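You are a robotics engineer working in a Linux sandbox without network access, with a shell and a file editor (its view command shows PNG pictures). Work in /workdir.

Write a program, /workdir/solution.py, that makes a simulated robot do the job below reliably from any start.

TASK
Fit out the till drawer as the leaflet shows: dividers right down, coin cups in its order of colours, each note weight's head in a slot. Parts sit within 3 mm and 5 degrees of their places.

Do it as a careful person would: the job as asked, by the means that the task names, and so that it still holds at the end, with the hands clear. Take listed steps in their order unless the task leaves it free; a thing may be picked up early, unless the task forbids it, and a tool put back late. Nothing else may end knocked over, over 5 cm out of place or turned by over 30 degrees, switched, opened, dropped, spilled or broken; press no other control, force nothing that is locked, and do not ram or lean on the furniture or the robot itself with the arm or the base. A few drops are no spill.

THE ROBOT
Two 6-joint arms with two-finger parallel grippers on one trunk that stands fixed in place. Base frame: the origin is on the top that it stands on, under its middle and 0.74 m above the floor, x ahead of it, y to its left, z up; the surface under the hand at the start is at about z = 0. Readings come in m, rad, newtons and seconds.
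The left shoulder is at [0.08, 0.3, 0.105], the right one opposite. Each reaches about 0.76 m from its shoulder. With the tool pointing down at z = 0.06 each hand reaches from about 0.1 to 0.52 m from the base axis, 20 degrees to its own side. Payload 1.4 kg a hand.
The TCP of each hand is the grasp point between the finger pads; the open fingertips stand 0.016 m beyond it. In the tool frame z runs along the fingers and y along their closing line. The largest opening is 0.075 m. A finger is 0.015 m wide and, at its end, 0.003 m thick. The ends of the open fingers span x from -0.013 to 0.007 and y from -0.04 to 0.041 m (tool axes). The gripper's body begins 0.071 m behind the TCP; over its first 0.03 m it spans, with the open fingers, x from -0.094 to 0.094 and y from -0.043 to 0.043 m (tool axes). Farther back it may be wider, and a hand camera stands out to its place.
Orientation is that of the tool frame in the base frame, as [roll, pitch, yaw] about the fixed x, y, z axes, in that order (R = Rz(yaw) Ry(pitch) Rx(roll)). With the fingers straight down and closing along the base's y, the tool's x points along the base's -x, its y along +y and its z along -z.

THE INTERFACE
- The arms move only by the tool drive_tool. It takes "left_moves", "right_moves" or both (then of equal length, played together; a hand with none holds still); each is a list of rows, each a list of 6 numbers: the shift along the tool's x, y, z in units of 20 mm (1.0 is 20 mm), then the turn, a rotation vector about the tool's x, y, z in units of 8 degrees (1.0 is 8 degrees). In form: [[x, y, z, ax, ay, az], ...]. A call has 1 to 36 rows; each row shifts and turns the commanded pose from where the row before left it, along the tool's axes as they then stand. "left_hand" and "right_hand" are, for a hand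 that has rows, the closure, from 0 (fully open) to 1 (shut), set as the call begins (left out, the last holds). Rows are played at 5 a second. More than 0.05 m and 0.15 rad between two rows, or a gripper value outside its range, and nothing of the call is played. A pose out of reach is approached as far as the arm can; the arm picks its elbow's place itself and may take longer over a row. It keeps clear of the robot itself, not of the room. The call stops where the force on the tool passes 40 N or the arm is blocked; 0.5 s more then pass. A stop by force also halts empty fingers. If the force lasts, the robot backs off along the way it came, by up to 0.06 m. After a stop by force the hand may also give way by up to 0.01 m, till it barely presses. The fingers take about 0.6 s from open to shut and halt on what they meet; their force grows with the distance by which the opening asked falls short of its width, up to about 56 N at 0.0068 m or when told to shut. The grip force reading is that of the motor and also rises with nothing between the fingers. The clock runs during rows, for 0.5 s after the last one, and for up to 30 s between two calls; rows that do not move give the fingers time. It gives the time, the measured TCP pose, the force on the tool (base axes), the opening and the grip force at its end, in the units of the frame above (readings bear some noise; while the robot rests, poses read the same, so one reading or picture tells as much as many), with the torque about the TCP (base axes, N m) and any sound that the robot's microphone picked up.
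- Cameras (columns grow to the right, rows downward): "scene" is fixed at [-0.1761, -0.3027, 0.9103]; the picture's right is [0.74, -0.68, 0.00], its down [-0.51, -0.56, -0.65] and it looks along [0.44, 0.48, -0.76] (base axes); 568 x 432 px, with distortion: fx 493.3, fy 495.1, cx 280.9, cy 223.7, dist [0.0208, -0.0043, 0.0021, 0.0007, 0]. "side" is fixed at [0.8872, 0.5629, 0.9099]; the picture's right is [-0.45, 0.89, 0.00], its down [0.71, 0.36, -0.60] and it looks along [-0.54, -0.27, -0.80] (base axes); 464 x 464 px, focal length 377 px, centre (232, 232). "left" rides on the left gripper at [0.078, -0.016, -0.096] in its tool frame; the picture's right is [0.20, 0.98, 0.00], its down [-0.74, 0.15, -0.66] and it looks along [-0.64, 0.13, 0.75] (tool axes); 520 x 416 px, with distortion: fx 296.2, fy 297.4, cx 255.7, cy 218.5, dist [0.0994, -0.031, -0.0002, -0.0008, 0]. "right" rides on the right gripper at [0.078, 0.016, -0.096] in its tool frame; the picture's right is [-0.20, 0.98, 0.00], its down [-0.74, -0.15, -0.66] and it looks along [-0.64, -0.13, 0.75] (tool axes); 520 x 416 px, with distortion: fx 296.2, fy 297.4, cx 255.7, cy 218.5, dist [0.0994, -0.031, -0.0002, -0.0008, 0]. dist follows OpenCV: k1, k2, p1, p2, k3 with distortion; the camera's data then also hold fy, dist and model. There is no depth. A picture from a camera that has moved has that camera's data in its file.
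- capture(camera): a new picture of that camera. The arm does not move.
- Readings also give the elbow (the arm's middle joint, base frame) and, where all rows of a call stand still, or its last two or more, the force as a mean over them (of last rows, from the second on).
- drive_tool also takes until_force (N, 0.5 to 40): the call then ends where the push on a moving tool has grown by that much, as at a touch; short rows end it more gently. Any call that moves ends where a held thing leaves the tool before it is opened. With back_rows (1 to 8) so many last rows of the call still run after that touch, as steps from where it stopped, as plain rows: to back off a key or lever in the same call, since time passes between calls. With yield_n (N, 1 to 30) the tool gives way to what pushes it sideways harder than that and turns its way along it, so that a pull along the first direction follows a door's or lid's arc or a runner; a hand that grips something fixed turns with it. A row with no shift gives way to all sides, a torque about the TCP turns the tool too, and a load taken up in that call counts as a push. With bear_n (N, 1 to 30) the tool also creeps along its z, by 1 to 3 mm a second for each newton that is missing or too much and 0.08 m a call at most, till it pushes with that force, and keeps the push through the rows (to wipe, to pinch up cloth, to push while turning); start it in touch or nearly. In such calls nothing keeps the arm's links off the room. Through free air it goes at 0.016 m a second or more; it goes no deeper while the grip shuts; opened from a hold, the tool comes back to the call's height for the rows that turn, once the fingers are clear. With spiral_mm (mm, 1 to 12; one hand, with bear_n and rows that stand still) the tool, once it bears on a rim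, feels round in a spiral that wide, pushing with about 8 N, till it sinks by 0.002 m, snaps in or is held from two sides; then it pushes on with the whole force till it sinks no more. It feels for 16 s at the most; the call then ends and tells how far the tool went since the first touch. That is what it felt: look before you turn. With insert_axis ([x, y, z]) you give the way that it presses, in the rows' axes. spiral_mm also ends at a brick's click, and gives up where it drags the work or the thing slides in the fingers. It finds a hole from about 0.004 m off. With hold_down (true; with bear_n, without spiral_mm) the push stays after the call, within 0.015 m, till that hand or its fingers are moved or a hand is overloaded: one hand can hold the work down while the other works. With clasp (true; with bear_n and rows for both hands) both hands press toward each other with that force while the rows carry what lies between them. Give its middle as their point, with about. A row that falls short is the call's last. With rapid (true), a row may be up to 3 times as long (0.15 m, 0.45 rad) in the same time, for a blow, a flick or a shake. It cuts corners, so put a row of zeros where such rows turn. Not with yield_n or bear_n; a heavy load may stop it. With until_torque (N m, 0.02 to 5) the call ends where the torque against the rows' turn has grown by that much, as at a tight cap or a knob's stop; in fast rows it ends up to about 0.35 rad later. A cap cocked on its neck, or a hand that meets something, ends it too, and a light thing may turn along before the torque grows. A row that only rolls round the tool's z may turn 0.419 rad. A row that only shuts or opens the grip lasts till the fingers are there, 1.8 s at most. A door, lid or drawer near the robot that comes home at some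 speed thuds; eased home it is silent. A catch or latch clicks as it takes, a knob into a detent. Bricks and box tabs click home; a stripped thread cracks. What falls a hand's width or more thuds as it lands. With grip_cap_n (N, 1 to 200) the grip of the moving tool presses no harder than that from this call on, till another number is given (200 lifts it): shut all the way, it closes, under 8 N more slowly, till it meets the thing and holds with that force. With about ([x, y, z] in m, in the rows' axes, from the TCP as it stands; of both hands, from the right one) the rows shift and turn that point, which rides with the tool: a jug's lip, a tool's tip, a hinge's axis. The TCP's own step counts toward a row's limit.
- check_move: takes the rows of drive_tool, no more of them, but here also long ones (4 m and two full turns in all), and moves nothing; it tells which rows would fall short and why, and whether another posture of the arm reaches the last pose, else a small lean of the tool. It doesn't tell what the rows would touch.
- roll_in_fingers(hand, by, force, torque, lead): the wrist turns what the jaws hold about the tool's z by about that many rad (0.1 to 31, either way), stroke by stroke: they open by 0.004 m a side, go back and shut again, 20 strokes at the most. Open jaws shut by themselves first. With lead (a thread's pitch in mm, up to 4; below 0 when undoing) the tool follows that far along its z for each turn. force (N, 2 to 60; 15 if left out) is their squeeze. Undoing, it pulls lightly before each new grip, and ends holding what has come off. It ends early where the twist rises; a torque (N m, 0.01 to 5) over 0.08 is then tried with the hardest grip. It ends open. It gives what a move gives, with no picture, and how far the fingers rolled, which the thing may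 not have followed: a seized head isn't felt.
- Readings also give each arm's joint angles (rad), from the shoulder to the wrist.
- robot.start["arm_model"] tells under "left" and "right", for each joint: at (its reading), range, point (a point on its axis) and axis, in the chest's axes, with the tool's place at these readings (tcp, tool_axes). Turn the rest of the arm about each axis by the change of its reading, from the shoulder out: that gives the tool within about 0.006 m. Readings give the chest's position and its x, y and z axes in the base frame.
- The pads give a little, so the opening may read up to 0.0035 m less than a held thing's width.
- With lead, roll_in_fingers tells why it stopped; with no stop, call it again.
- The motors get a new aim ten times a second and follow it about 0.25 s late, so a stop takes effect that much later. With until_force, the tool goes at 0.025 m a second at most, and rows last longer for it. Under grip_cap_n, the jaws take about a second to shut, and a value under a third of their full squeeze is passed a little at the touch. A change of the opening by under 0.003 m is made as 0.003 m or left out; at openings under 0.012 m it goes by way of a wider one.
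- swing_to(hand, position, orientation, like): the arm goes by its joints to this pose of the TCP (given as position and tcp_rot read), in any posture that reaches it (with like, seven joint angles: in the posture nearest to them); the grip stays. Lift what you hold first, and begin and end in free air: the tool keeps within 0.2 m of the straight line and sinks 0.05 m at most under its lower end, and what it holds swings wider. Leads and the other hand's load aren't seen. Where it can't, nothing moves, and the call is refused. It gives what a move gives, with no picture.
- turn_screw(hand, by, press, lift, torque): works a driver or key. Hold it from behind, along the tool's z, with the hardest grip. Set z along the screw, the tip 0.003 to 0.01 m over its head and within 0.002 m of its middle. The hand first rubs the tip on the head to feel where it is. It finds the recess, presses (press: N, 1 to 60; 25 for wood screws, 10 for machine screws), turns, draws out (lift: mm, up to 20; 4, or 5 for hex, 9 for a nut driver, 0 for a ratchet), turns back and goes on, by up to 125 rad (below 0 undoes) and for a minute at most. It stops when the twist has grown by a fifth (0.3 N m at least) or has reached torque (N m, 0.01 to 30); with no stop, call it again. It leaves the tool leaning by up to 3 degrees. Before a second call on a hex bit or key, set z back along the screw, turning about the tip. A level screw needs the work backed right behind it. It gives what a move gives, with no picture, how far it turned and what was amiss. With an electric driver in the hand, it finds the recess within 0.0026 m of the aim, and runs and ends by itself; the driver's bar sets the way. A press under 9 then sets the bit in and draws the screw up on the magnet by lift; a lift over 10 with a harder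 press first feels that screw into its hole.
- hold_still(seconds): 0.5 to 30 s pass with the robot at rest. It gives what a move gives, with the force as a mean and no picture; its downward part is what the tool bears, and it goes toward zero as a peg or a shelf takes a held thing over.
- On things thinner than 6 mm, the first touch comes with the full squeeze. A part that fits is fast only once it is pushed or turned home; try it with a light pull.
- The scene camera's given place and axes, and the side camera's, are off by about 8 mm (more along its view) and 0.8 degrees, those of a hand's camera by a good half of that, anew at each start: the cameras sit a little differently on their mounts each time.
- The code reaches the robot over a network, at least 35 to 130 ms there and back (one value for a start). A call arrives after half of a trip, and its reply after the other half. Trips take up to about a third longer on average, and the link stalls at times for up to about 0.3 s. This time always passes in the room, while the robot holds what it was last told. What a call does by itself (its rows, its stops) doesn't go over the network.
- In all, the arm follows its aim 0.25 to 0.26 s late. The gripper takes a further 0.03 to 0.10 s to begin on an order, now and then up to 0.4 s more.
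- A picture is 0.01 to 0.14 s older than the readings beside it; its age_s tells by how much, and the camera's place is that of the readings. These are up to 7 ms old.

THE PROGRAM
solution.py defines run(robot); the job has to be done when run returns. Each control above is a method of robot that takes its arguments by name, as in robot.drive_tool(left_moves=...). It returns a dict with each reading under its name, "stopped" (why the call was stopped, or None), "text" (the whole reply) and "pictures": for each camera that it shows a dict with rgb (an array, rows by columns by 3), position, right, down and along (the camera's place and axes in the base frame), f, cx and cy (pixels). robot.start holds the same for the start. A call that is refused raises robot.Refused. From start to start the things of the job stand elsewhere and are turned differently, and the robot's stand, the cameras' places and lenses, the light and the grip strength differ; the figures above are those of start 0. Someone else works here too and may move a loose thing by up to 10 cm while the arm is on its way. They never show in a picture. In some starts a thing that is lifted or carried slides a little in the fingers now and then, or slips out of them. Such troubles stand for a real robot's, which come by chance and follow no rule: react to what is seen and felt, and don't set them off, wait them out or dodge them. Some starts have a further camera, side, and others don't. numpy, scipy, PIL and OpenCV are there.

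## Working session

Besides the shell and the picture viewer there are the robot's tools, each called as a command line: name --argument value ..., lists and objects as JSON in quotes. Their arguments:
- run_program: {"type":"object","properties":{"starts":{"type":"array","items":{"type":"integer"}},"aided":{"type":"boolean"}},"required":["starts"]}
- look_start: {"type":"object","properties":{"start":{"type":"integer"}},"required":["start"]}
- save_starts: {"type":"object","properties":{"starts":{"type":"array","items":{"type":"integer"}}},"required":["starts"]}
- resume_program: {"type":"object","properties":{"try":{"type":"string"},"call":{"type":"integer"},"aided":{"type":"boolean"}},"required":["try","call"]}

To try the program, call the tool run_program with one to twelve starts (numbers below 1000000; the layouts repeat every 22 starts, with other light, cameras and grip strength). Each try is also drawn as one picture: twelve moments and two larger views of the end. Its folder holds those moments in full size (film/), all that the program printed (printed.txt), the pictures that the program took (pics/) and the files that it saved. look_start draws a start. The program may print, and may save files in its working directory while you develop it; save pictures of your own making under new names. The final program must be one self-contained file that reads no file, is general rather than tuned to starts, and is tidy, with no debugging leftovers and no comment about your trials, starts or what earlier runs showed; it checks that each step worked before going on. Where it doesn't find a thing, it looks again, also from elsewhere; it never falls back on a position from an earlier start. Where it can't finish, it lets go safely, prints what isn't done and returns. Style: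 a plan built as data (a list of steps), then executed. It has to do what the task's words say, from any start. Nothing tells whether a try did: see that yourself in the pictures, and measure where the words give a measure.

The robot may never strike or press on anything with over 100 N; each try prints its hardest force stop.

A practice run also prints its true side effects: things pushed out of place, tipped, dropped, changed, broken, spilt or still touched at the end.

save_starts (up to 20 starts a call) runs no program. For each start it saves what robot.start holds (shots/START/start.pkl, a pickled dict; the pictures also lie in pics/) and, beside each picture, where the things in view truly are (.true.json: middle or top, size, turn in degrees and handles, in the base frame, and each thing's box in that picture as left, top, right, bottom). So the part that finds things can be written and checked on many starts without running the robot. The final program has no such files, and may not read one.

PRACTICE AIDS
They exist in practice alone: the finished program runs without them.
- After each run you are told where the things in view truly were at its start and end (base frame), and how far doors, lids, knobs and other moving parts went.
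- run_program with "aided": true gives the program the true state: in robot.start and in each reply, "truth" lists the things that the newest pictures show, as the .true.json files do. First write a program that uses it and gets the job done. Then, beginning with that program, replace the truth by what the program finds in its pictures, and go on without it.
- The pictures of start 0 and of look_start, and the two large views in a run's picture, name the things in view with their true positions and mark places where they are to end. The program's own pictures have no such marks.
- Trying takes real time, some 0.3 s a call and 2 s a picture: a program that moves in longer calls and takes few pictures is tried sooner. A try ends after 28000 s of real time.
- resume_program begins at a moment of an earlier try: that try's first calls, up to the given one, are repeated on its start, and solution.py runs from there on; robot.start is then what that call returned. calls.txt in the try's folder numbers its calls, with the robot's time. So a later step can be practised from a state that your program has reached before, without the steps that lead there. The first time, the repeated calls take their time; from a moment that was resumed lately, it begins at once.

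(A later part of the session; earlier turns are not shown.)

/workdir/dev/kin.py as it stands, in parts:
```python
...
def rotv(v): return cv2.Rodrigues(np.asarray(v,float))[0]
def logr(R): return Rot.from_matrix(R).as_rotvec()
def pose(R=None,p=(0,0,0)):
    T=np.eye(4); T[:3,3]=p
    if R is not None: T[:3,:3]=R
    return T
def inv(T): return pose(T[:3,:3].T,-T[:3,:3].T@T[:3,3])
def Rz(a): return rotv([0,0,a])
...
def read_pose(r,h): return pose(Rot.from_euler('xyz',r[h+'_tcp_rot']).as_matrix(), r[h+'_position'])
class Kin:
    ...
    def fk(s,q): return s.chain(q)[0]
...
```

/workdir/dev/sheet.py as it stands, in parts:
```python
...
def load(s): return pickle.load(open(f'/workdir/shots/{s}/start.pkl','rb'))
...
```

View /workdir/dev/m.png

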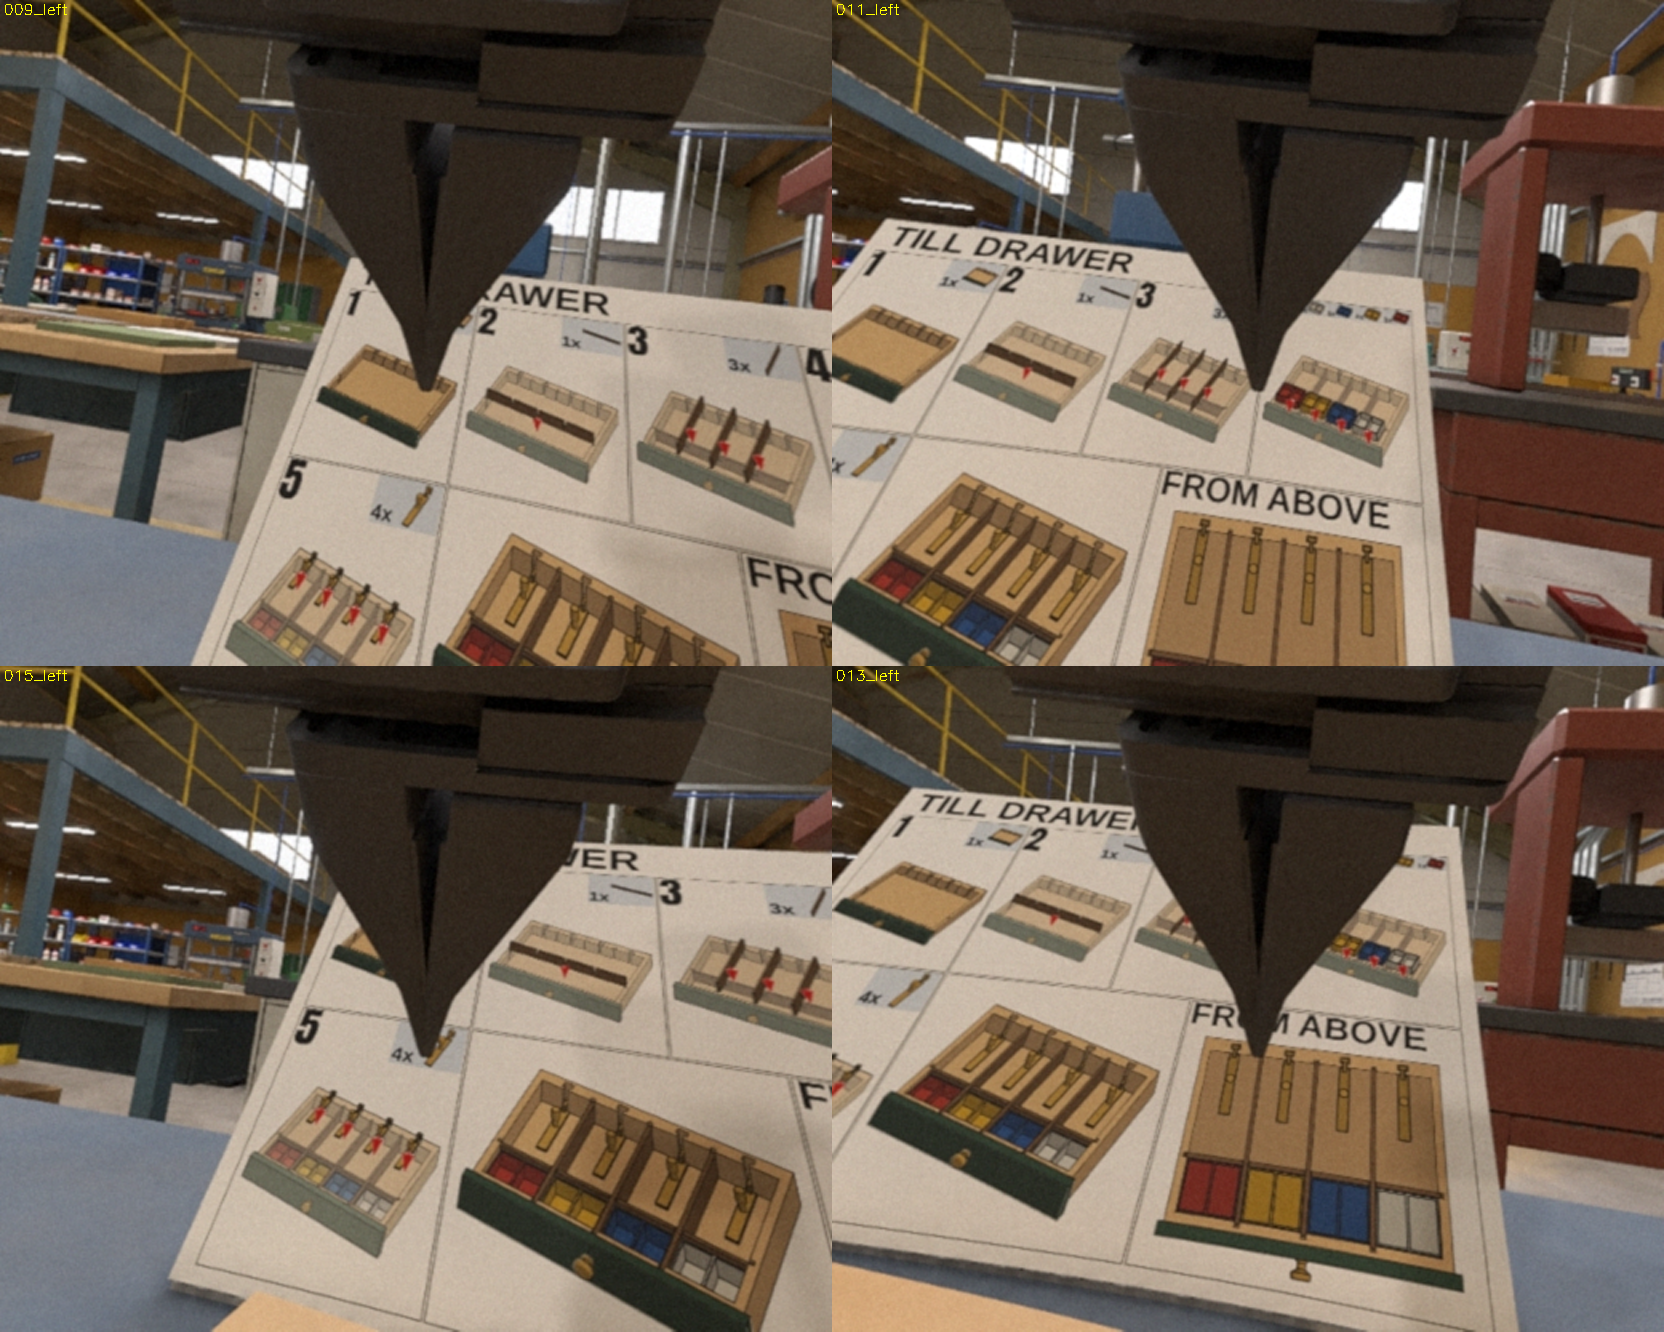

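View /workdir/dev/m2.png

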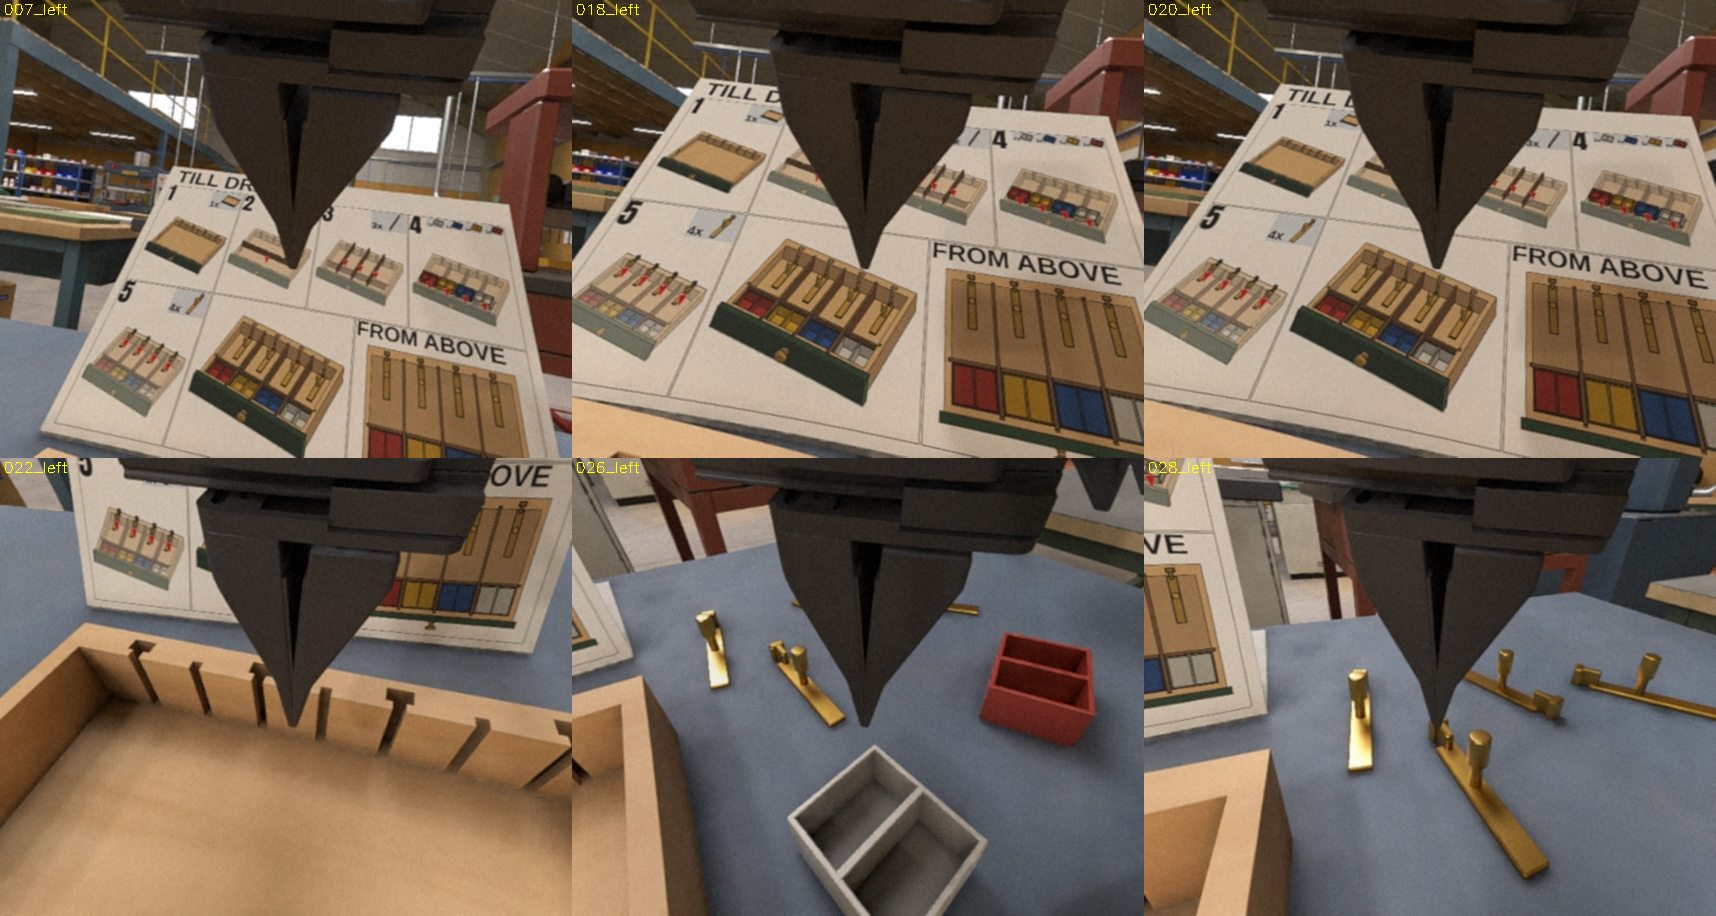

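```bash
cd /workdir; cat > dev/explib.py <<'E'
from scipy.optimize import least_squares
def cam_pose(p):
    return pose(Rot.from_matrix(np.array([p['right'],p['down'],p['along']]).T).as_matrix(),p['position'])
def look_q(K,X,campos,target,pix=(0,-0.38),q0=None):
    want=np.array([pix[0],pix[1],1.]); want/=np.linalg.norm(want)
    def res(q):
        T=K.fk(q); C=T@X; d=C[:3,:3].T@(np.array(target)-C[:3,3]); d/=np.linalg.norm(d)
        return np.r_[(C[:3,3]-campos)*10,(d-want)*6,0.03*q[5],50*max(0,0.10-T[2,3]),50*max(0,0.11-C[2,3])]
    best=None
    d=np.array(target)-K.pt[0]
    for roll in(0,1.5,-1.5):
        q=K.q0.copy(); q[0]=np.arctan2(d[1],d[0])*K.ax[0][2]; q[5]=roll
        s=least_squares(res,q,bounds=(K.lim[:,0]+0.08,K.lim[:,1]-0.08))
        if best is None or s.cost<best.cost: best=s
    return best.x,best.cost
def q7(q): return np.insert(q,2,0).tolist()
def swingq(robot,K,h,q):
    T=K.fk(q)
    try: return robot.swing_to(hand=h,position=T[:3,3].tolist(),orientation=Rot.from_matrix(T[:3,:3]).as_euler('xyz').tolist(),like=q7(q))
    except robot.Refused as e: print('refused',e,q)
def thing(st,name,i=0):
    t=[t for t in st['truth'] if t['name']==name][i]
    return pose(Rz(np.radians(t['yaw'])),[t['centre'][0],t['centre'][1],0])
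E
cat > dev/exp2.py <<'E'
def run(robot):
    st=robot.start; K={h:Kin(st,h) for h in('left','right')}
    X={h:inv(read_pose(st,h))@cam_pose(st['pictures'][h]) for h in K}
    log=[]
    robot.drive_tool(left_moves=[[0,0,-.5,0,0,0]]*3,left_hand=1.0,right_moves=[[0,0,-.5,0,0,0]]*3,right_hand=1.0)
    def view(h,target,off,tag):
        q,c=look_q(K[h],X[h],np.array(target)+off,target)
        r=swingq(robot,K[h],h,q)
        if r is None: return
        r=robot.hold_still(seconds=0.5)
        p=robot.capture(camera=h)
        log.append(dict(tag=tag,h=h,qc=q,r={k:v for k,v in r.items() if k!='truth'},pic=p['pictures'][h]))
        print(len(log)-1,tag,round(c,3),q,r['stopped'])
    D=thing(st,'till drawer')
    P=lambda T,p:(T@np.r_[p,1])[:3]
    view('left',P(D,[0,0,0.03]),[-0.1,0,0.33],'all')
    view('left',P(D,[0,0,0.03]),[-0.1,0.15,0.3],'all')
    view('left',P(D,[0,0,0.03]),[-0.1,-0.15,0.3],'all')
    for p in [(-0.125,0.125),(-0.04,0.125),(0.04,0.125),(0.125,0.125),(0.17,-0.04),(-0.17,-0.04),(-0.084,-0.105),(0,-0.105),(0.084,-0.105)]:
        t=P(D,[p[0],p[1],0.05]); d=D[:3,3]-t; d[2]=0; d/=np.linalg.norm(d)
        view('left',t,d*0.05+[0,0,0.15],f'dr{p}')
    Rk=thing(st,'divider rack')
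    view('left',P(Rk,[0,0,0.03]),[-0.1,-0.1,0.28],'rack')
    view('left',P(Rk,[0,0,0.03]),[0.03,-0.25,0.15],'rack')
    view('left',P(Rk,[0.07,-0.04,0.03]),[0.0,-0.13,0.1],'rack')
    view('left',P(Rk,[0.04,-0.08,0.02]),[-0.12,-0.03,0.12],'rack')
    view('left',P(Rk,[-0.06,-0.08,0.03]),[-0.03,-0.05,0.17],'rack')
    swingq(robot,K['left'],'left',K['left'].q0+[-0.5,-0.3,0,-0.1,0,0])
    W=thing(st,'note weight',3); t=P(W,[0,0,0.02])
    for off in [(-0.1,0,0.1),(0,-0.1,0.1),(-0.03,0.1,0.1),(-0.03,-0.02,0.16),(0.05,-0.12,0.09)]: view('right',t,off,'weight')
    W=thing(st,'coin cup',0); t=P(W,[0,0,0.02])
    for off in [(-0.1,0,0.12),(0,-0.1,0.12),(-0.02,0,0.17)]: view('right',t,off,'cup')
    pickle.dump((st,log),open('log.pkl','wb'))
E
cat dev/kin.py dev/explib.py dev/exp2.py > solution.py
```

```text
(no output)
```

run_program --starts '[0]' --aided true

```text
start 0: the program ran to its end; ended at 73 s after 77 calls; force stops 0; side effects: none; picture: runs/005_start0/film.png
truly, at the start (base frame, m): till drawer middle [0.343, 0.311, 0.033], turned -95.0 degrees; long divider middle [0.321, 0.736, 0.029], turned 9.0 degrees; short divider middle [0.329, 0.687, 0.029], turned 9.0 degrees; short divider middle [0.336, 0.637, 0.029], turned 9.0 degrees; short divider middle [0.344, 0.588, 0.029], turned 9.0 degrees; coin cup middle [0.337, -0.126, 0.019], turned 120.0 degrees; coin cup middle [0.177, -0.001, 0.019], turned -17.0 degrees; coin cup middle [0.186, -0.118, 0.019], turned -144.0 degrees; coin cup middle [0.311, 0.048, 0.019], turned 8.0 degrees; note weight middle [0.556, 0.067, 0.021], turned -103.0 degrees; note weight middle [0.462, 0.019, 0.021], turned -89.0 degrees; note weight middle [0.551, -0.062, 0.021], turned 110.0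 degrees; note weight middle [0.498, -0.171, 0.021], turned -53.0 degrees; till drawer leaflet middle [0.685, 0.342, 0.133], turned -90.0 degrees; divider rack middle [0.332, 0.662, 0.009], turned -81.0 degrees
truly, at the end (base frame, m): till drawer middle [0.343, 0.311, 0.033], turned -95.0 degrees; long divider middle [0.321, 0.736, 0.029], turned 9.0 degrees; short divider middle [0.329, 0.687, 0.029], turned 9.0 degrees; short divider middle [0.336, 0.637, 0.029], turned 9.0 degrees; short divider middle [0.344, 0.588, 0.029], turned 9.0 degrees; coin cup middle [0.337, -0.126, 0.019], turned 120.0 degrees; coin cup middle [0.177, -0.001, 0.019], turned -17.0 degrees; coin cup middle [0.186, -0.118, 0.019], turned -144.0 degrees; coin cup middle [0.311, 0.048, 0.019], turned 8.0 degrees; note weight middle [0.556, 0.067, 0.021], turned -103.0 degrees; note weight middle [0.462, 0.019, 0.021], turned -89.0 degrees; note weight middle [0.551, -0.062, 0.021], turned 110.0 degrees; note weight middle [0.498, -0.171, 0.021], turned -53.0 degrees; divider rack middle [0.332, 0.662, 0.009], turned -81.0 degrees; till drawer leaflet middle [0.685, 0.342, 0.133], turned -90.0 degrees
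0 all 0.002 [-0.8306 -0.8183  2.1076  1.4559  1.0494  1.9396] None
1 all 0.025 [-0.1931 -0.4959  1.8304  1.4559  1.4483 -1.9795] None
2 all 0.002 [ 0.2401 -0.5842  1.8503  1.4559  1.7826  1.9357] None
3 dr(-0.125, 0.125) 0.0 [-0.4794  0.8214  0.7901  1.4559  1.3825  0.6015] None
4 dr(-0.04, 0.125) 0.0 [-0.291   0.7802  0.8681  1.4559  1.3428  0.4028] None
5 dr(0.04, 0.125) 0.0 [ 0.2787  0.7441  0.925   1.4559  1.7162 -0.7323] None
6 dr(0.125, 0.125) 0.0 [ 0.479   0.7472  0.9129  1.4559  1.6758 -0.891 ] None
7 dr(0.17, -0.04) 0.0 [ 0.7323  0.3371  1.545   1.3999  1.5074 -0.93  ] None
8 dr(-0.17, -0.04) 0.0 [-0.6916  0.5345  1.2639  1.4559  1.6273  0.4727] None
9 dr(-0.084, -0.105) 0.0 [-0.7835  0.064   1.8872  1.3499  1.5712  0.9412] None
10 dr(0, -0.105) 0.001 [-0.6667 -0.2981  2.2162  1.3867  1.4441  1.5789] None
11 dr(0.084, -0.105) 0.001 [ 0.7612 -0.1457  2.0824  1.3863  1.5944 -1.4712] None
12 rack 0.0 [-1.3367  0.4167  1.11    1.4559  1.0615  0.6121] None
13 rack 0.0 [-0.4014  0.555   1.121   1.4559  2.3172  0.6273] None
14 rack 0.011 [-0.7056  0.1342  1.8139  0.8147  1.9834  0.5755] None
15 rack 0.016 [-1.0899  0.1284  1.794   0.9184  1.2467 -0.9939] None
16 rack 0.001 [-0.919   0.8287  0.8052  1.4559  1.8256 -0.8498] None
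17 weight 0.094 [0.3286 0.4643 1.3692 0.9046 1.6952 0.1194] None
18 weight 0.095 [ 0.2005  0.6745  1.0176  1.3712  1.1565 -1.5306] None
19 weight 0.086 [0.388  0.7196 0.9427 1.4559 2.0137 1.5816] None
20 weight 0.041 [ 0.5287  0.8164  0.8364  1.4559  1.8106 -1.112 ] None
21 weight 0.085 [ 0.1237  0.6813  1.0271  1.4559  1.0393 -1.9795] None
22 cup 0.04 [0.6177 0.0767 1.8427 0.9362 1.7592 0.4054] None
23 cup 0.041 [ 0.5078  0.1055  1.803   1.0719  1.2689 -1.2138] None
24 cup 0.023 [0.3353 0.5592 1.264  1.4559 1.3942 0.4927] None
```

```bash
cd /workdir; cat > dev/lm.py <<'E'
import sys, cv2, numpy as np, pickle
# usage: lm.py log cols scale idx...
st,log=pickle.load(open(sys.argv[1],'rb')); cols=int(sys.argv[2]); sc=float(sys.argv[3]); ims=[]
for a in sys.argv[4:]:
    i=int(a.split(':')[0]); im=log[i]['pic']['rgb'][:,:,::-1]
    if ':' in a:
        x,y,w,h=map(int,a.split(':')[1].split(',')); im=im[y:y+h,x:x+w]
    im=cv2.resize(im,None,fx=sc,fy=sc,interpolation=cv2.INTER_CUBIC if sc>1 else cv2.INTER_AREA)
    cv2.putText(im,a,(3,14),0,0.5,(0,255,255),1); ims.append(im)
while len(ims)%cols: ims.append(np.zeros_like(ims[0]))
cv2.imwrite('/workdir/dev/m.png',np.vstack([np.hstack(ims[i:i+cols]) for i in range(0,len(ims),cols)]))
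E
python3 dev/lm.py runs/005_start0/log.pkl 4 0.95 0 1 2 3 5 7 8 10 12 13 14 15 17 19 20 24
```

```text
(no output)
```

View /workdir/dev/m.png

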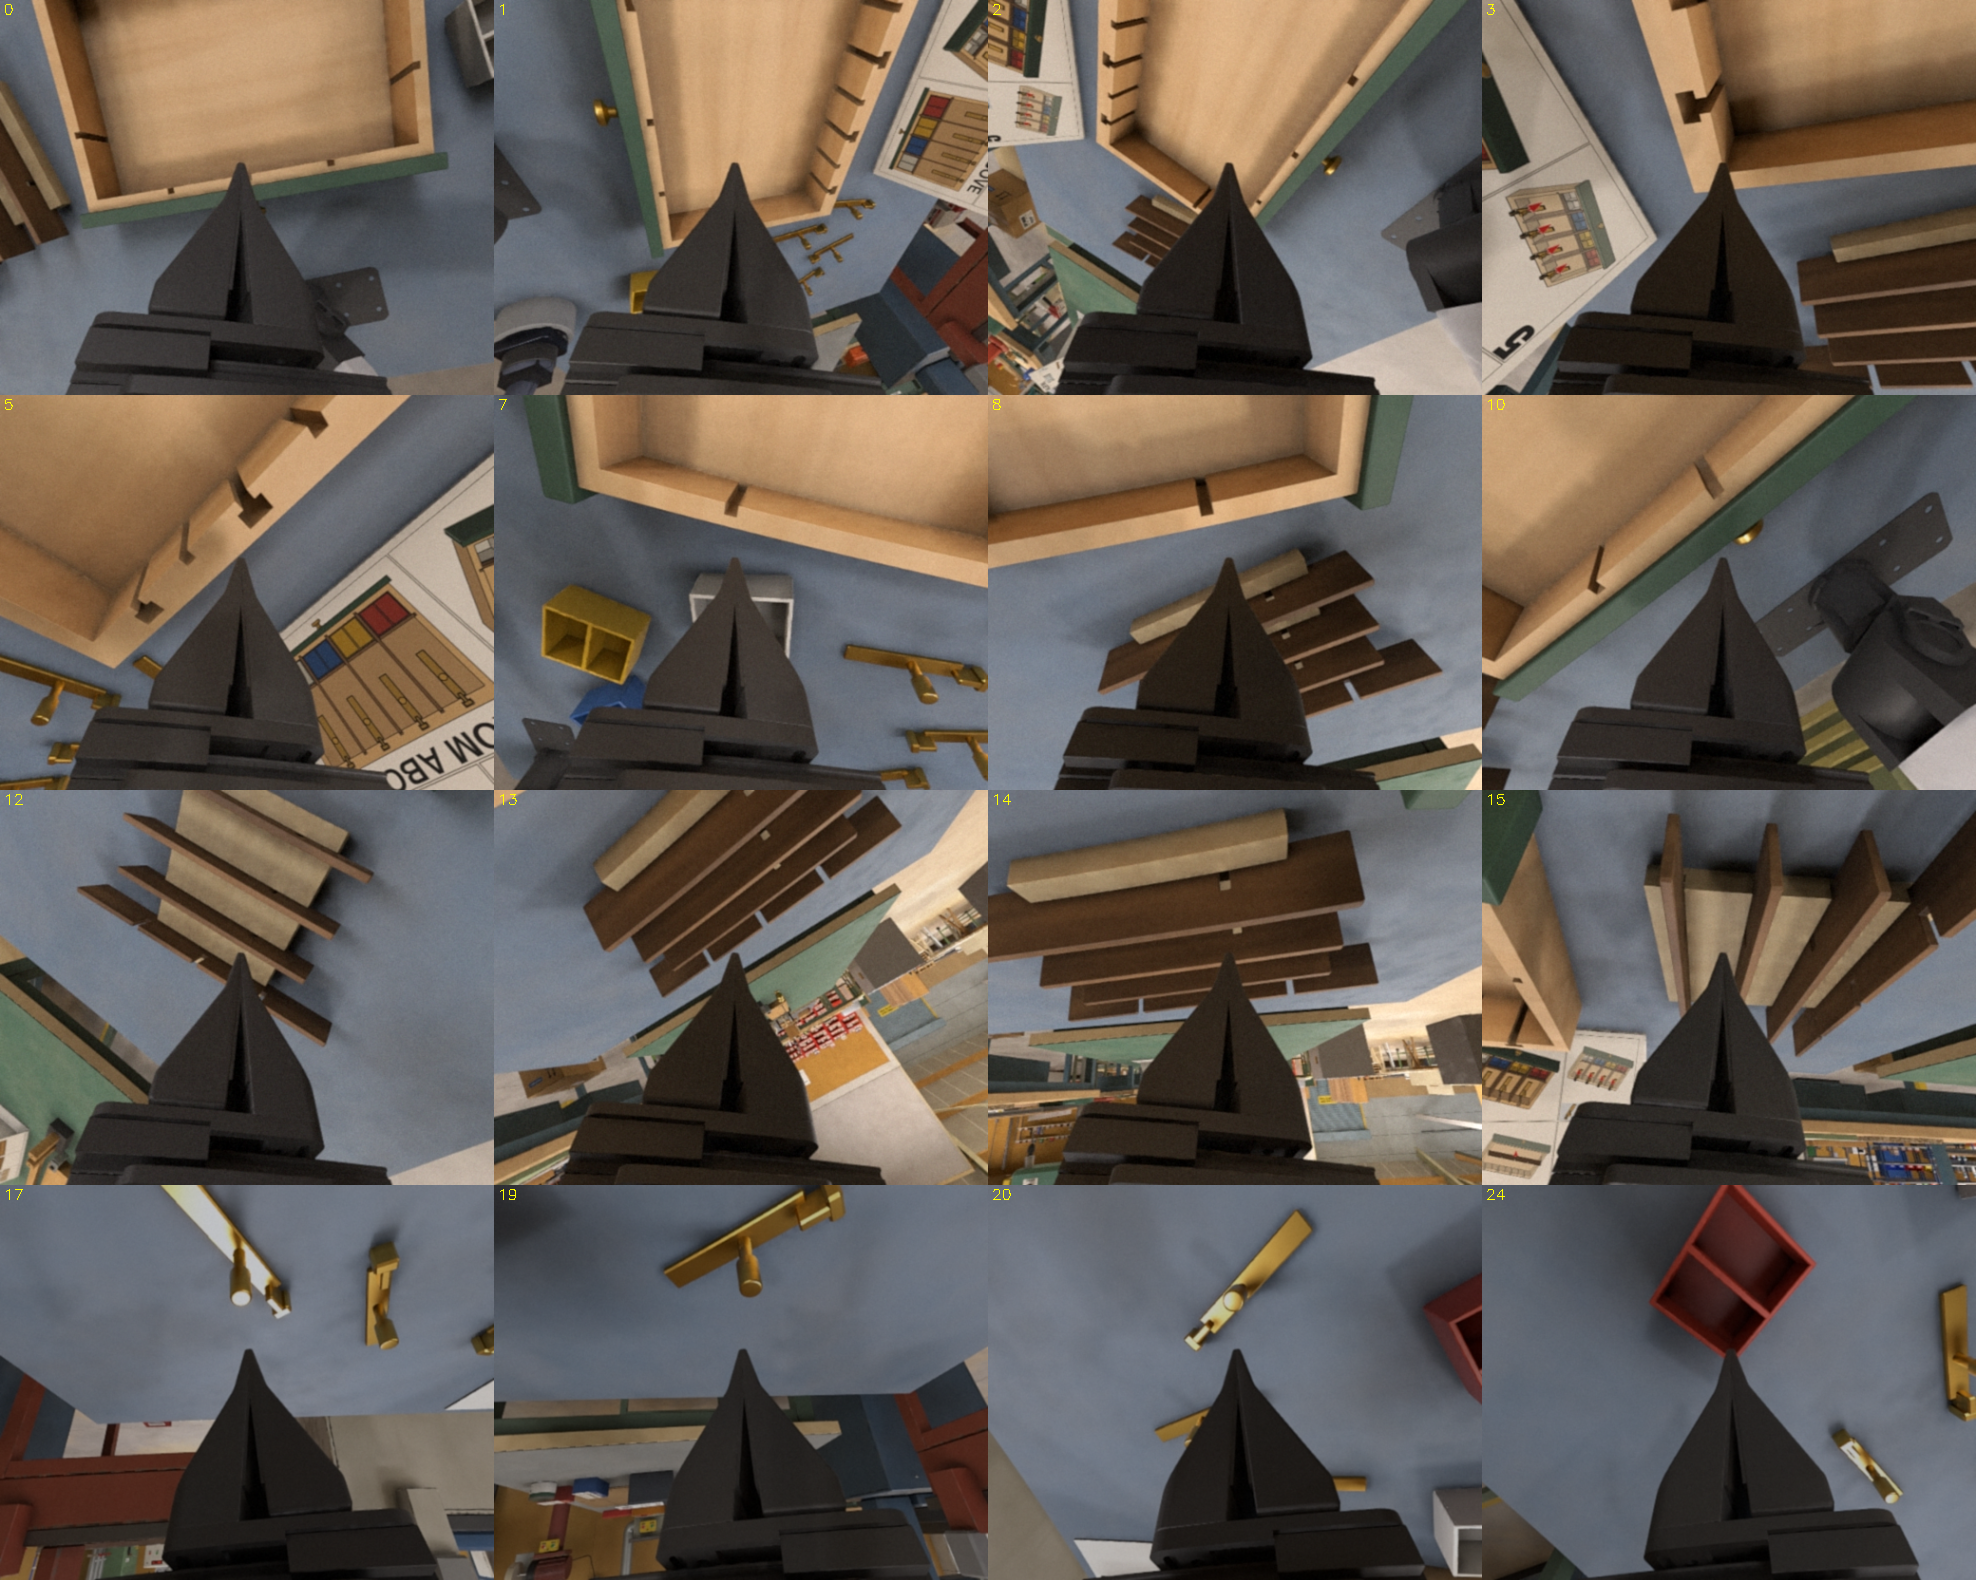

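```bash
cd /workdir; python3 dev/lm.py runs/005_start0/log.pkl 3 3.2 17:160,0,170,150 17:310,40,170,150 19:210,0,170,150 20:190,25,170,150 5:180,40,170,150 3:140,10,170,150 7:350,230,170,150 21:170,20,170,150 18:170,0,170,150
```

```text
(no output)
```

View /workdir/dev/m.png

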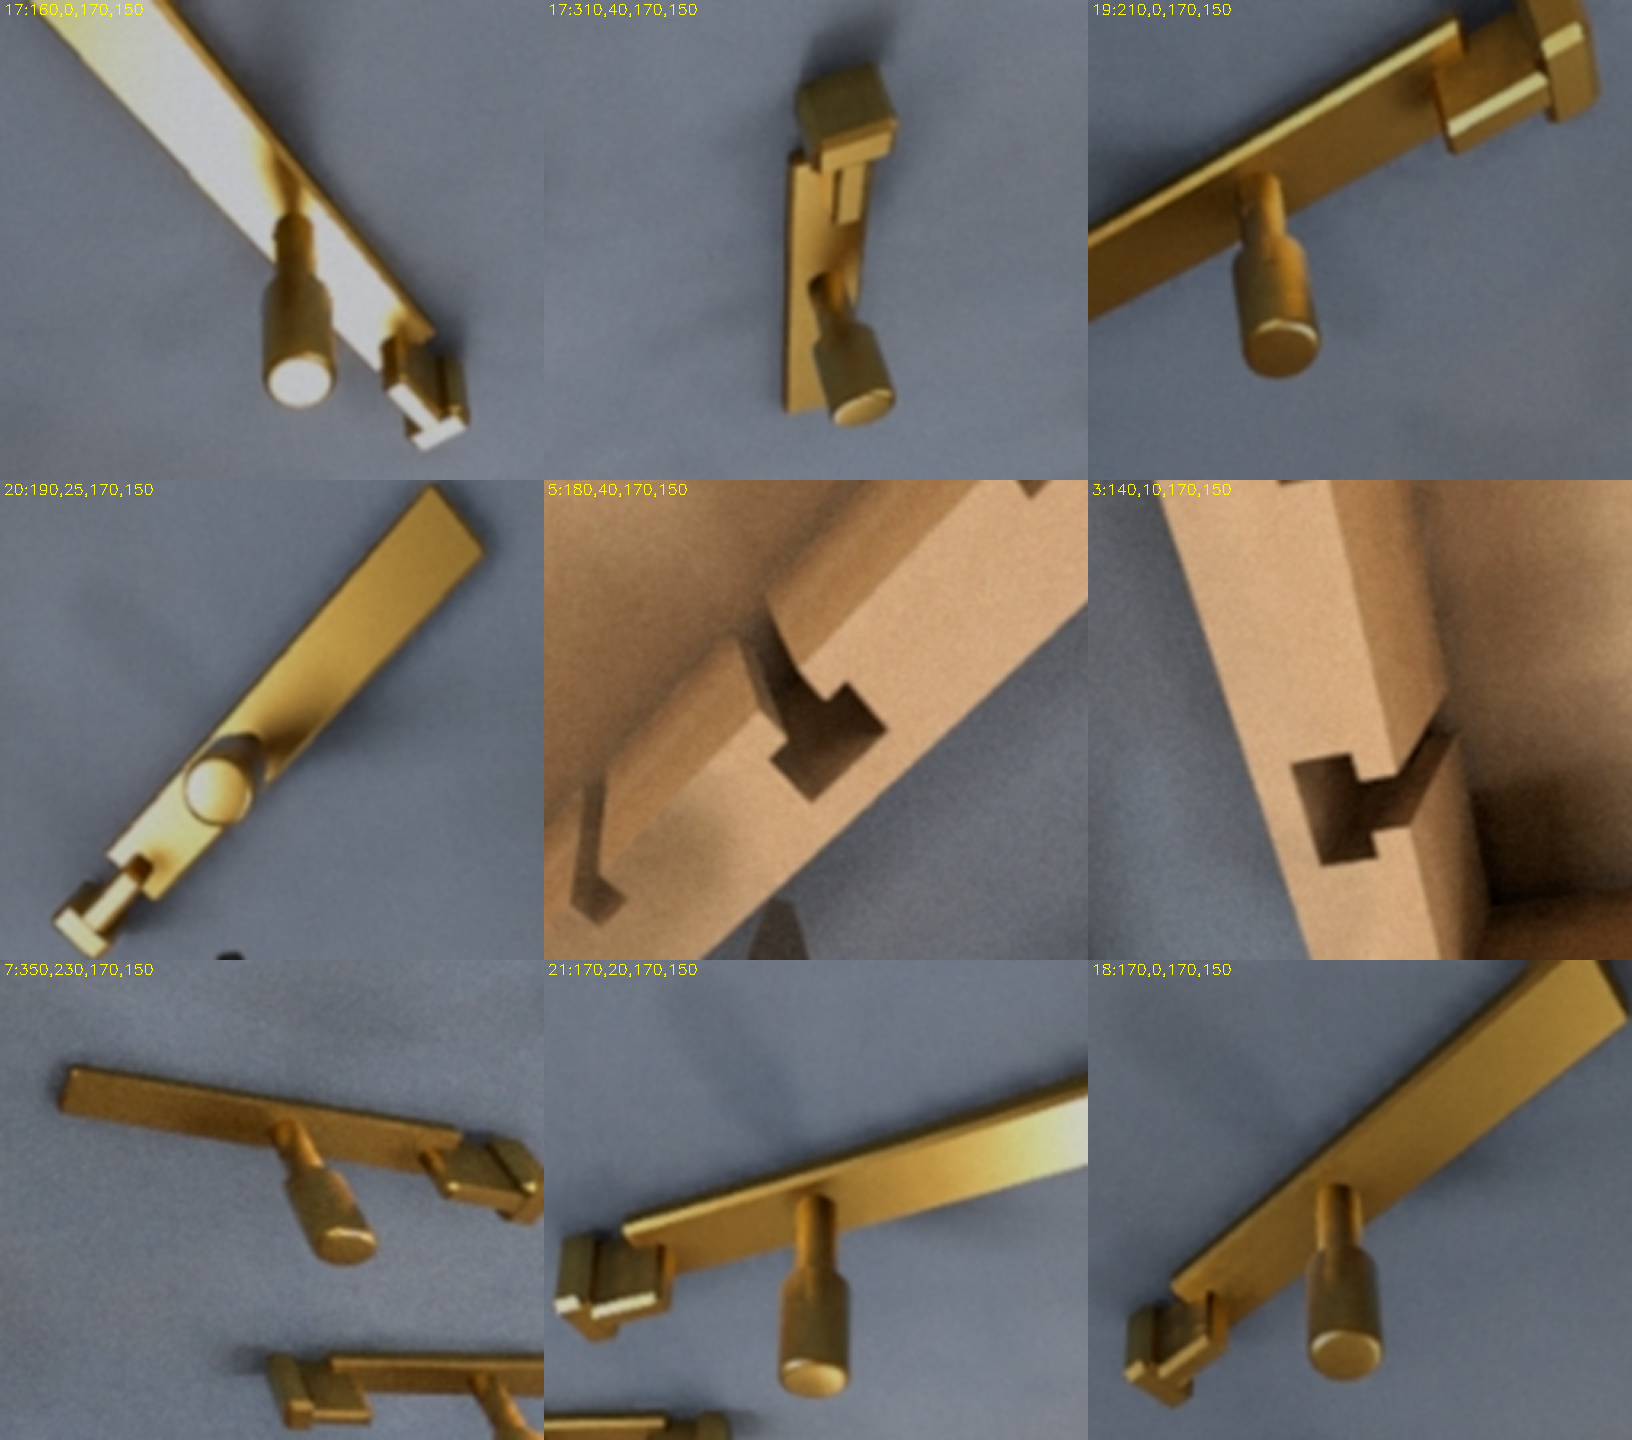

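```bash
cd /workdir; cat > dev/vis0.py <<'E'
import numpy as np, cv2, pickle
from kin import *
def cam_pose(p):
    return pose(Rot.from_matrix(np.array([p['right'],p['down'],p['along']]).T).as_matrix(),p['position'])
def tf(T,P): return P@T[:3,:3].T+T[:3,3]
def expm(v): return pose(rotv(v[3:]),v[:3])
class View:
    def __init__(s,p,gamma=1.0):
        s.rgb=p['rgb']; s.h,s.w=s.rgb.shape[:2]; s.f=np.array([p['f'],p.get('fy',p['f'])]); s.c=np.array([p['cx'],p['cy']])-0.5
        s.k=np.array(p.get('dist',np.zeros(5))); s.T=cam_pose(p)
        s.img=cv2.GaussianBlur((s.rgb.astype(np.float32)/255)**gamma,(0,0),0.6)
        s.free=np.ones((s.h,s.w),np.uint8)
    def project(s,P):
        z=np.maximum(P[...,2],1e-3); x=np.clip(P[...,0]/z,-1.5,1.5); y=np.clip(P[...,1]/z,-1.5,1.5)
        k1,k2,p1,p2,k3=s.k; r2=np.minimum(x*x+y*y,2.0); g=1+r2*(k1+r2*(k2+r2*k3))
        return np.stack([x*g+2*p1*x*y+p2*(r2+2*x*x),y*g+p1*(r2+2*y*y)+2*p2*x*y],-1)*s.f+s.c
    def usable(s,uv):
        ok=(uv[:,0]>3)&(uv[:,0]<s.w-4)&(uv[:,1]>3)&(uv[:,1]<s.h-4)
        i=np.where(ok[:,None],uv,0).round().astype(int)
        return ok&(s.free[i[:,1],i[:,0]]>0)
class Shape:
    def __init__(s,boxes,cyls=(),step=0.003,topo=None):
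        s.B=np.array(boxes,float).reshape(-1,3,2); s.C=np.array(cyls,float).reshape(-1,5)
        if topo is None:
            rows=[]
            for b,B in enumerate(s.B):
                for a in range(3):
                    n=max(1,int(round((B[a,1]-B[a,0])/step)))
                    for i in(0,1):
                        for j in(0,1):
                            for t in (np.arange(n)+.5)/n:
                                u=np.zeros(3); u[a]=t; u[(a+1)%3]=i; u[(a+2)%3]=j; rows.append([b,a,*u])
            rows=np.array(rows); s.topo=rows; s.place()
            a=rows[:,1].astype(int); E=np.eye(3)*2e-4
            occ=sum(s.inside(s.P+i*E[(a+1)%3]+j*E[(a+2)%3]).astype(int) for i in(-1,1) for j in(-1,1))
            keep=(occ==1)|(occ==3)
            s.topo=rows[keep]; s.convex=occ[keep]==1
        else: s.topo=topo.topo; s.convex=topo.convex
        s.place()
    def place(s):
        B=s.B[s.topo[:,0].astype(int)]; s.P=B[:,:,0]+s.topo[:,2:]*(B[:,:,1]-B[:,:,0]); s.D=np.eye(3)[s.topo[:,1].astype(int)]
    def inside(s,P): return ((P[:,None]>s.B[:,:,0])&(P[:,None]<s.B[:,:,1])).all(2).any(1)
    def hidden(s,eye,P,gap=6e-4):
        d=P-eye; L=np.linalg.norm(d,axis=1); d=d/L[:,None]; d[np.abs(d)<1e-9]=1e-9
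        t=(s.B[None]-eye[None,None,:,None])/d[:,None,:,None]
        t0=t.min(3).max(2); t1=t.max(3).min(2)
        hid=((t1>t0+1e-5)&(t0<L[:,None]-gap)&(t1>0)).any(1)
        for x,y,r,z0,z1 in s.C:
            o=eye[:2]-(x,y); a=(d[:,:2]**2).sum(1); b=d[:,:2]@o; q=b*b-a*(o@o-(r-1e-4)**2); w=np.sqrt(np.maximum(q,0))
            tz=np.sort((np.array([z0,z1])-eye[2])/d[:,2:],1)
            t0=np.maximum((-b-w)/a,tz[:,0]); t1=np.minimum((-b+w)/a,tz[:,1])
            hid|=(q>0)&(t1>t0)&(t0<L-gap)&(t1>0)
        return hid
    def edges(s,eye):
        P,D,V=[s.P],[s.D],[s.convex]
        for x,y,r,z0,z1 in s.C:
            a=np.arctan2(eye[1]-y,eye[0]-x); b=np.arccos(min(1,r/np.hypot(eye[0]-x,eye[1]-y)))
            z=z0+(z1-z0)*(np.arange(10)+1)/11
            for g in(a+b,a-b):
                P.append(np.c_[np.full(10,x+r*np.cos(g)),np.full(10,y+r*np.sin(g)),z]); D.append(np.tile([0,0,1.],(10,1))); V.append(np.ones(10,bool))
            g=a+np.linspace(np.pi/2,3*np.pi/2,10)
            P.append(np.c_[x+r*np.cos(g),y+r*np.sin(g),np.full(10,z1)]); D.append(np.c_[-np.sin(g),np.cos(g),0*g]); V.append(np.ones(10,bool))
        return np.vstack(P),np.vstack(D),np.concatenate(V)
def samples(view,shape,T,others=()):
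    eye=inv(T)[:3,3]; P,D,V=shape.edges(eye); Q=tf(T,P); uv=view.project(Q)
    idx=np.flatnonzero(view.usable(uv)&(Q[:,2]>0.02))
    idx=idx[~shape.hidden(eye,P[idx])]
    for o,To in others:
        Ti=inv(To); idx=idx[~o.hidden(Ti[:3,3],tf(Ti,Q[idx]))]
    t=view.project(Q[idx]+1e-3*D[idx]@T[:3,:3].T)-uv[idx]; L=np.linalg.norm(t,axis=1); t/=L[:,None]+1e-9
    return idx,P[idx],uv[idx],np.c_[-t[:,1],t[:,0]],V[idx]
def remap(img,uv): return cv2.remap(img,uv[...,0].astype(np.float32),uv[...,1].astype(np.float32),cv2.INTER_LINEAR,borderMode=cv2.BORDER_REPLICATE)
def search(view,uv,n,R):
    s=np.arange(-R-1.5,R+1.51,0.5); t=np.c_[n[:,1],-n[:,0]]
    prof=sum(remap(view.img,(uv+k*t)[:,None]+s[None,:,None]*n[:,None]) for k in(-1.2,0,1.2))/3
    g=np.linalg.norm(prof[:,4:]-prof[:,:-4],axis=2)/(0.15+(prof[:,4:]+prof[:,:-4]).mean(2).mean(1,keepdims=True)); s=s[2:-2]
    a,b,c=g[:,:-2],g[:,1:-1],g[:,2:]; peak=(b>a)&(b>=c)&(b>0.03)
    off=s[1:-1]+0.25*(a-c)/np.minimum(a-2*b+c,-1e-9)*peak
    return off,b*peak
def coarse(view,shape,T,rng=30,rolls=(-6,-3,0,3,6),scales=(0.94,1,1.06)):
    g=cv2.GaussianBlur(view.img,(0,0),1.2); gx=cv2.Sobel(g,-1,1,0); gy=cv2.Sobel(g,-1,0,1)
    a=(gx*gx-gy*gy).sum(2); b=(2*gx*gy).sum(2); m=np.hypot(a,b); w=view.free/(m+0.02)
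    F=cv2.GaussianBlur(np.dstack([a*w,b*w]),(0,0),2.0)
    best=(-1,None); sh=np.arange(-rng,rng+1,2.); S=np.stack(np.meshgrid(sh,sh),-1).reshape(-1,2)
    idx,P,uv,n,V=samples(view,shape,T); P=P[V]; n=n[V]; k=slice(None,None,max(1,len(P)//400)); P=P[k]; n=n[k]
    c=tf(T,P).mean(0)
    for r in rolls:
        for sc in scales:
            T2=pose(rotv(c/np.linalg.norm(c)*np.radians(r)),c*(sc-1))@T; uv=view.project(tf(T2,P))
            f=remap(F,S[:,None]+uv[None]); sco=(f[...,0]*(n[:,0]**2-n[:,1]**2)+f[...,1]*2*n[:,0]*n[:,1]).mean(1)
            i=sco.argmax()
            if sco[i]>best[0]:
                ok,rv,tv=cv2.solvePnP(P,uv+S[i]+0.,np.array([[view.f[0],0,view.c[0]],[0,view.f[1],view.c[1]],[0,0,1]]),view.k,logr(T2[:3,:3]).copy(),T2[:3,3].copy(),True)
                best=(sco[i],pose(rotv(rv.ravel()),tv.ravel()))
    return best[1],best[0]
def match(view,shape,T,R,others=()):
    idx,P,uv,n,V=samples(view,shape,T,others)
    off,g=search(view,uv,n,R)
    sc=np.minimum(g,0.3)*np.exp(-0.5*(off/(0.6*R))**2); j=sc.argmax(1); r=np.arange(len(j))
    d=off[r,j]; w=np.minimum(g[r,j]/0.15,1)*np.where(V,1,0.3)
    return idx,P,uv+n*d[:,None],n,w
def refine(view,shape,T,Rs=(8,6,4,3,2,2),others=()):
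    T0=T
    for R in Rs:
        idx,P,tgt,n,w=match(view,shape,T,R,others)
        for it in range(3):
            Q=tf(T,P); uv=view.project(Q); r=((tgt-uv)*n).sum(1)
            G=np.stack([((view.project(Q+1e-5*e)-uv)*n).sum(1)*1e5 for e in np.eye(3)],1); J=np.c_[G,np.cross(Q,G)]
            ww=w/(1+(r/(0.25*R))**2)**2
            H=J.T@(J*ww[:,None]); dx=np.linalg.solve(H+np.diag([1e4]*3+[4e2]*3),J.T@(ww*r)); T=expm(dx)@T
    return T,H,(ww>0.3).mean(),np.sqrt((ww*r*r).sum()/ww.sum())
def draw(view,items,sc=2):
    im=cv2.resize(view.rgb[:,:,::-1],None,fx=sc,fy=sc,interpolation=cv2.INTER_CUBIC)
    for k,(shape,T) in enumerate(items):
        idx,P,uv,n,V=samples(view,shape,T,[o for j,o in enumerate(items) if j!=k])
        for p,v in zip(uv,V): cv2.circle(im,tuple(np.round(((p+.5)*sc-.5)*8).astype(int)),6,(0,255,0) if v else (255,0,255),-1,cv2.LINE_AA,3)
    return im
def tile(ims,cols,out='/workdir/dev/m.png'):
    ims=list(ims)
    while len(ims)%cols: ims.append(np.zeros_like(ims[0]))
    cv2.imwrite(out,np.vstack([np.hstack(ims[i:i+cols]) for i in range(0,len(ims),cols)]))
def closed_mask(v,h):
    pts=np.array([[250,162],[258,162],[280,215],[345,290],[362,370],[430,390],[430,420],[55,420],[75,318],[140,315],[150,285],[228,210]])
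    if h=='right': pts=pts*[-1,1]+[514,0]
    cv2.fillPoly(v.free,[pts],0); v.free=cv2.erode(v.free,np.ones((13,13)))
E
cat > dev/models0.py <<'E'
import numpy as np
from vis0 import Shape
DP=dict(a=165,b=112,ts=12,tf=12,tb=20,H=56,fl=8,pw=185,pt=12,ph=66,gw=8,gd=5,pitch=84,ly=-42,nw=8,nd=6,hw=17,hd=9)
def drawer(p,topo=None,step=0.003):
    a,b,ts,tf,tb,H,fl,pw,pt,ph,gw,gd,pi,ly,nw,nd,hw,hd=[p[k]*1e-3 for k in DP]
    B=[[-a-ts,a+ts,-b-tf,b+tb,0,fl],[-pw,pw,-b-tf-pt,-b-tf,0,ph]]
    for s in(-1,1):
        X=lambda u,v:sorted([s*u,s*v])
        B+=[X(a,a+ts)+[-b,ly-gw/2,fl,H],X(a,a+ts)+[ly+gw/2,b,fl,H],X(a+gd,a+ts)+[ly-gw/2,ly+gw/2,fl,H]]
    xs=[-a-ts]+[k*pi+d for k in(-1,0,1) for d in(-gw/2,gw/2)]+[a+ts]
    for i in range(7): B.append([xs[i],xs[i+1],-b-tf,-b-gd*(i%2),fl,H])
    x=-a-ts
    for k in range(4):
        c=(k-1.5)*pi
        B+=[[x,c-hw/2,b,b+tb,fl,H],[c-hw/2,c-nw/2,b,b+nd,fl,H],[c+nw/2,c+hw/2,b,b+nd,fl,H],[c-hw/2,c+hw/2,b+nd+hd,b+tb,fl,H]]
        e=(k-1)*pi-gw/2 if k<3 else a+ts
        B.append([c+hw/2,e,b,b+tb,fl,H]); x=e+gw
        if k<3: B.append([e,x,b+gd,b+tb,fl,H])
    return Shape(B,step=step,topo=topo)
E
cat > dev/fit1.py <<'E'
from vis0 import *; from models0 import *
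st,log=pickle.load(open('/workdir/runs/005_start0/log.pkl','rb'))
sh=drawer(DP); W=pose(Rz(np.radians(-95)),[0.343,0.311,0])@pose(None,[0,0.013,0]); ims=[]; out={}
for i in range(12):
    v=View(log[i]['pic']); closed_mask(v,'left'); T=inv(v.T)@W
    T2,s=coarse(v,sh,T,40); T3,H,inl,rms=refine(v,sh,T2); out[i]=T3
    C=W@inv(T3); print(i,round(s,2),round(inl,2),round(rms,2),1000*(C[:3,3]-v.T[:3,3]),np.degrees(logr(C[:3,:3]@v.T[:3,:3].T)))
    ims.append(draw(v,[(sh,T3)],1))
tile(ims,4); pickle.dump(out,open('/workdir/dev/p1.pkl','wb'))
E
cd dev; time python3 fit1.py
```

```text
0 0.44 0.37 0.19 [ 1.6079 -4.5937  2.5744] [-1.0746  2.4598 -0.1128]
1 0.44 0.35 0.28 [13.1289 -4.6331  7.9343] [ 1.3384  4.6399 -0.6452]
2 0.57 0.26 0.3 [ -0.3666  -6.7833 -18.6845] [ 4.0931  1.9034 -0.0279]
3 0.61 0.39 0.22 [-1.1268 -6.8194 -4.2006] [ 2.3274  2.3084 -0.7586]
4 0.62 0.34 0.26 [ 0.1402 -3.6339 -1.676 ] [ 1.6826  2.0089 -1.2589]
5 0.41 0.26 0.27 [9.472  0.7351 2.5504] [ 1.2069  2.0889 -1.5933]
6 0.48 0.23 0.26 [ 7.3332  3.6157 -0.7166] [-0.213   0.6127 -0.9367]
7 0.53 0.33 0.21 [19.1538 -2.0721  9.5722] [ 3.6945  1.7874 -1.9348]
8 0.59 0.44 0.19 [-4.7599 -3.0691  4.3537] [-0.7796  0.1843 -2.1735]
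9 0.53 0.35 0.16 [ 0.5696 -9.7077 -0.0804] [ 0.1357  2.3158 -1.8283]
10 0.41 0.11 0.33 [-5.9889 -8.2387 -1.0757] [-0.0341  0.5129 -2.4864]
11 0.42 0.27 0.24 [ 8.647  -5.0498  3.2602] [ 2.9856 -0.1182 -0.4358]
real	0m4.730s
user	0m4.722s
sys	0m0.303s
```

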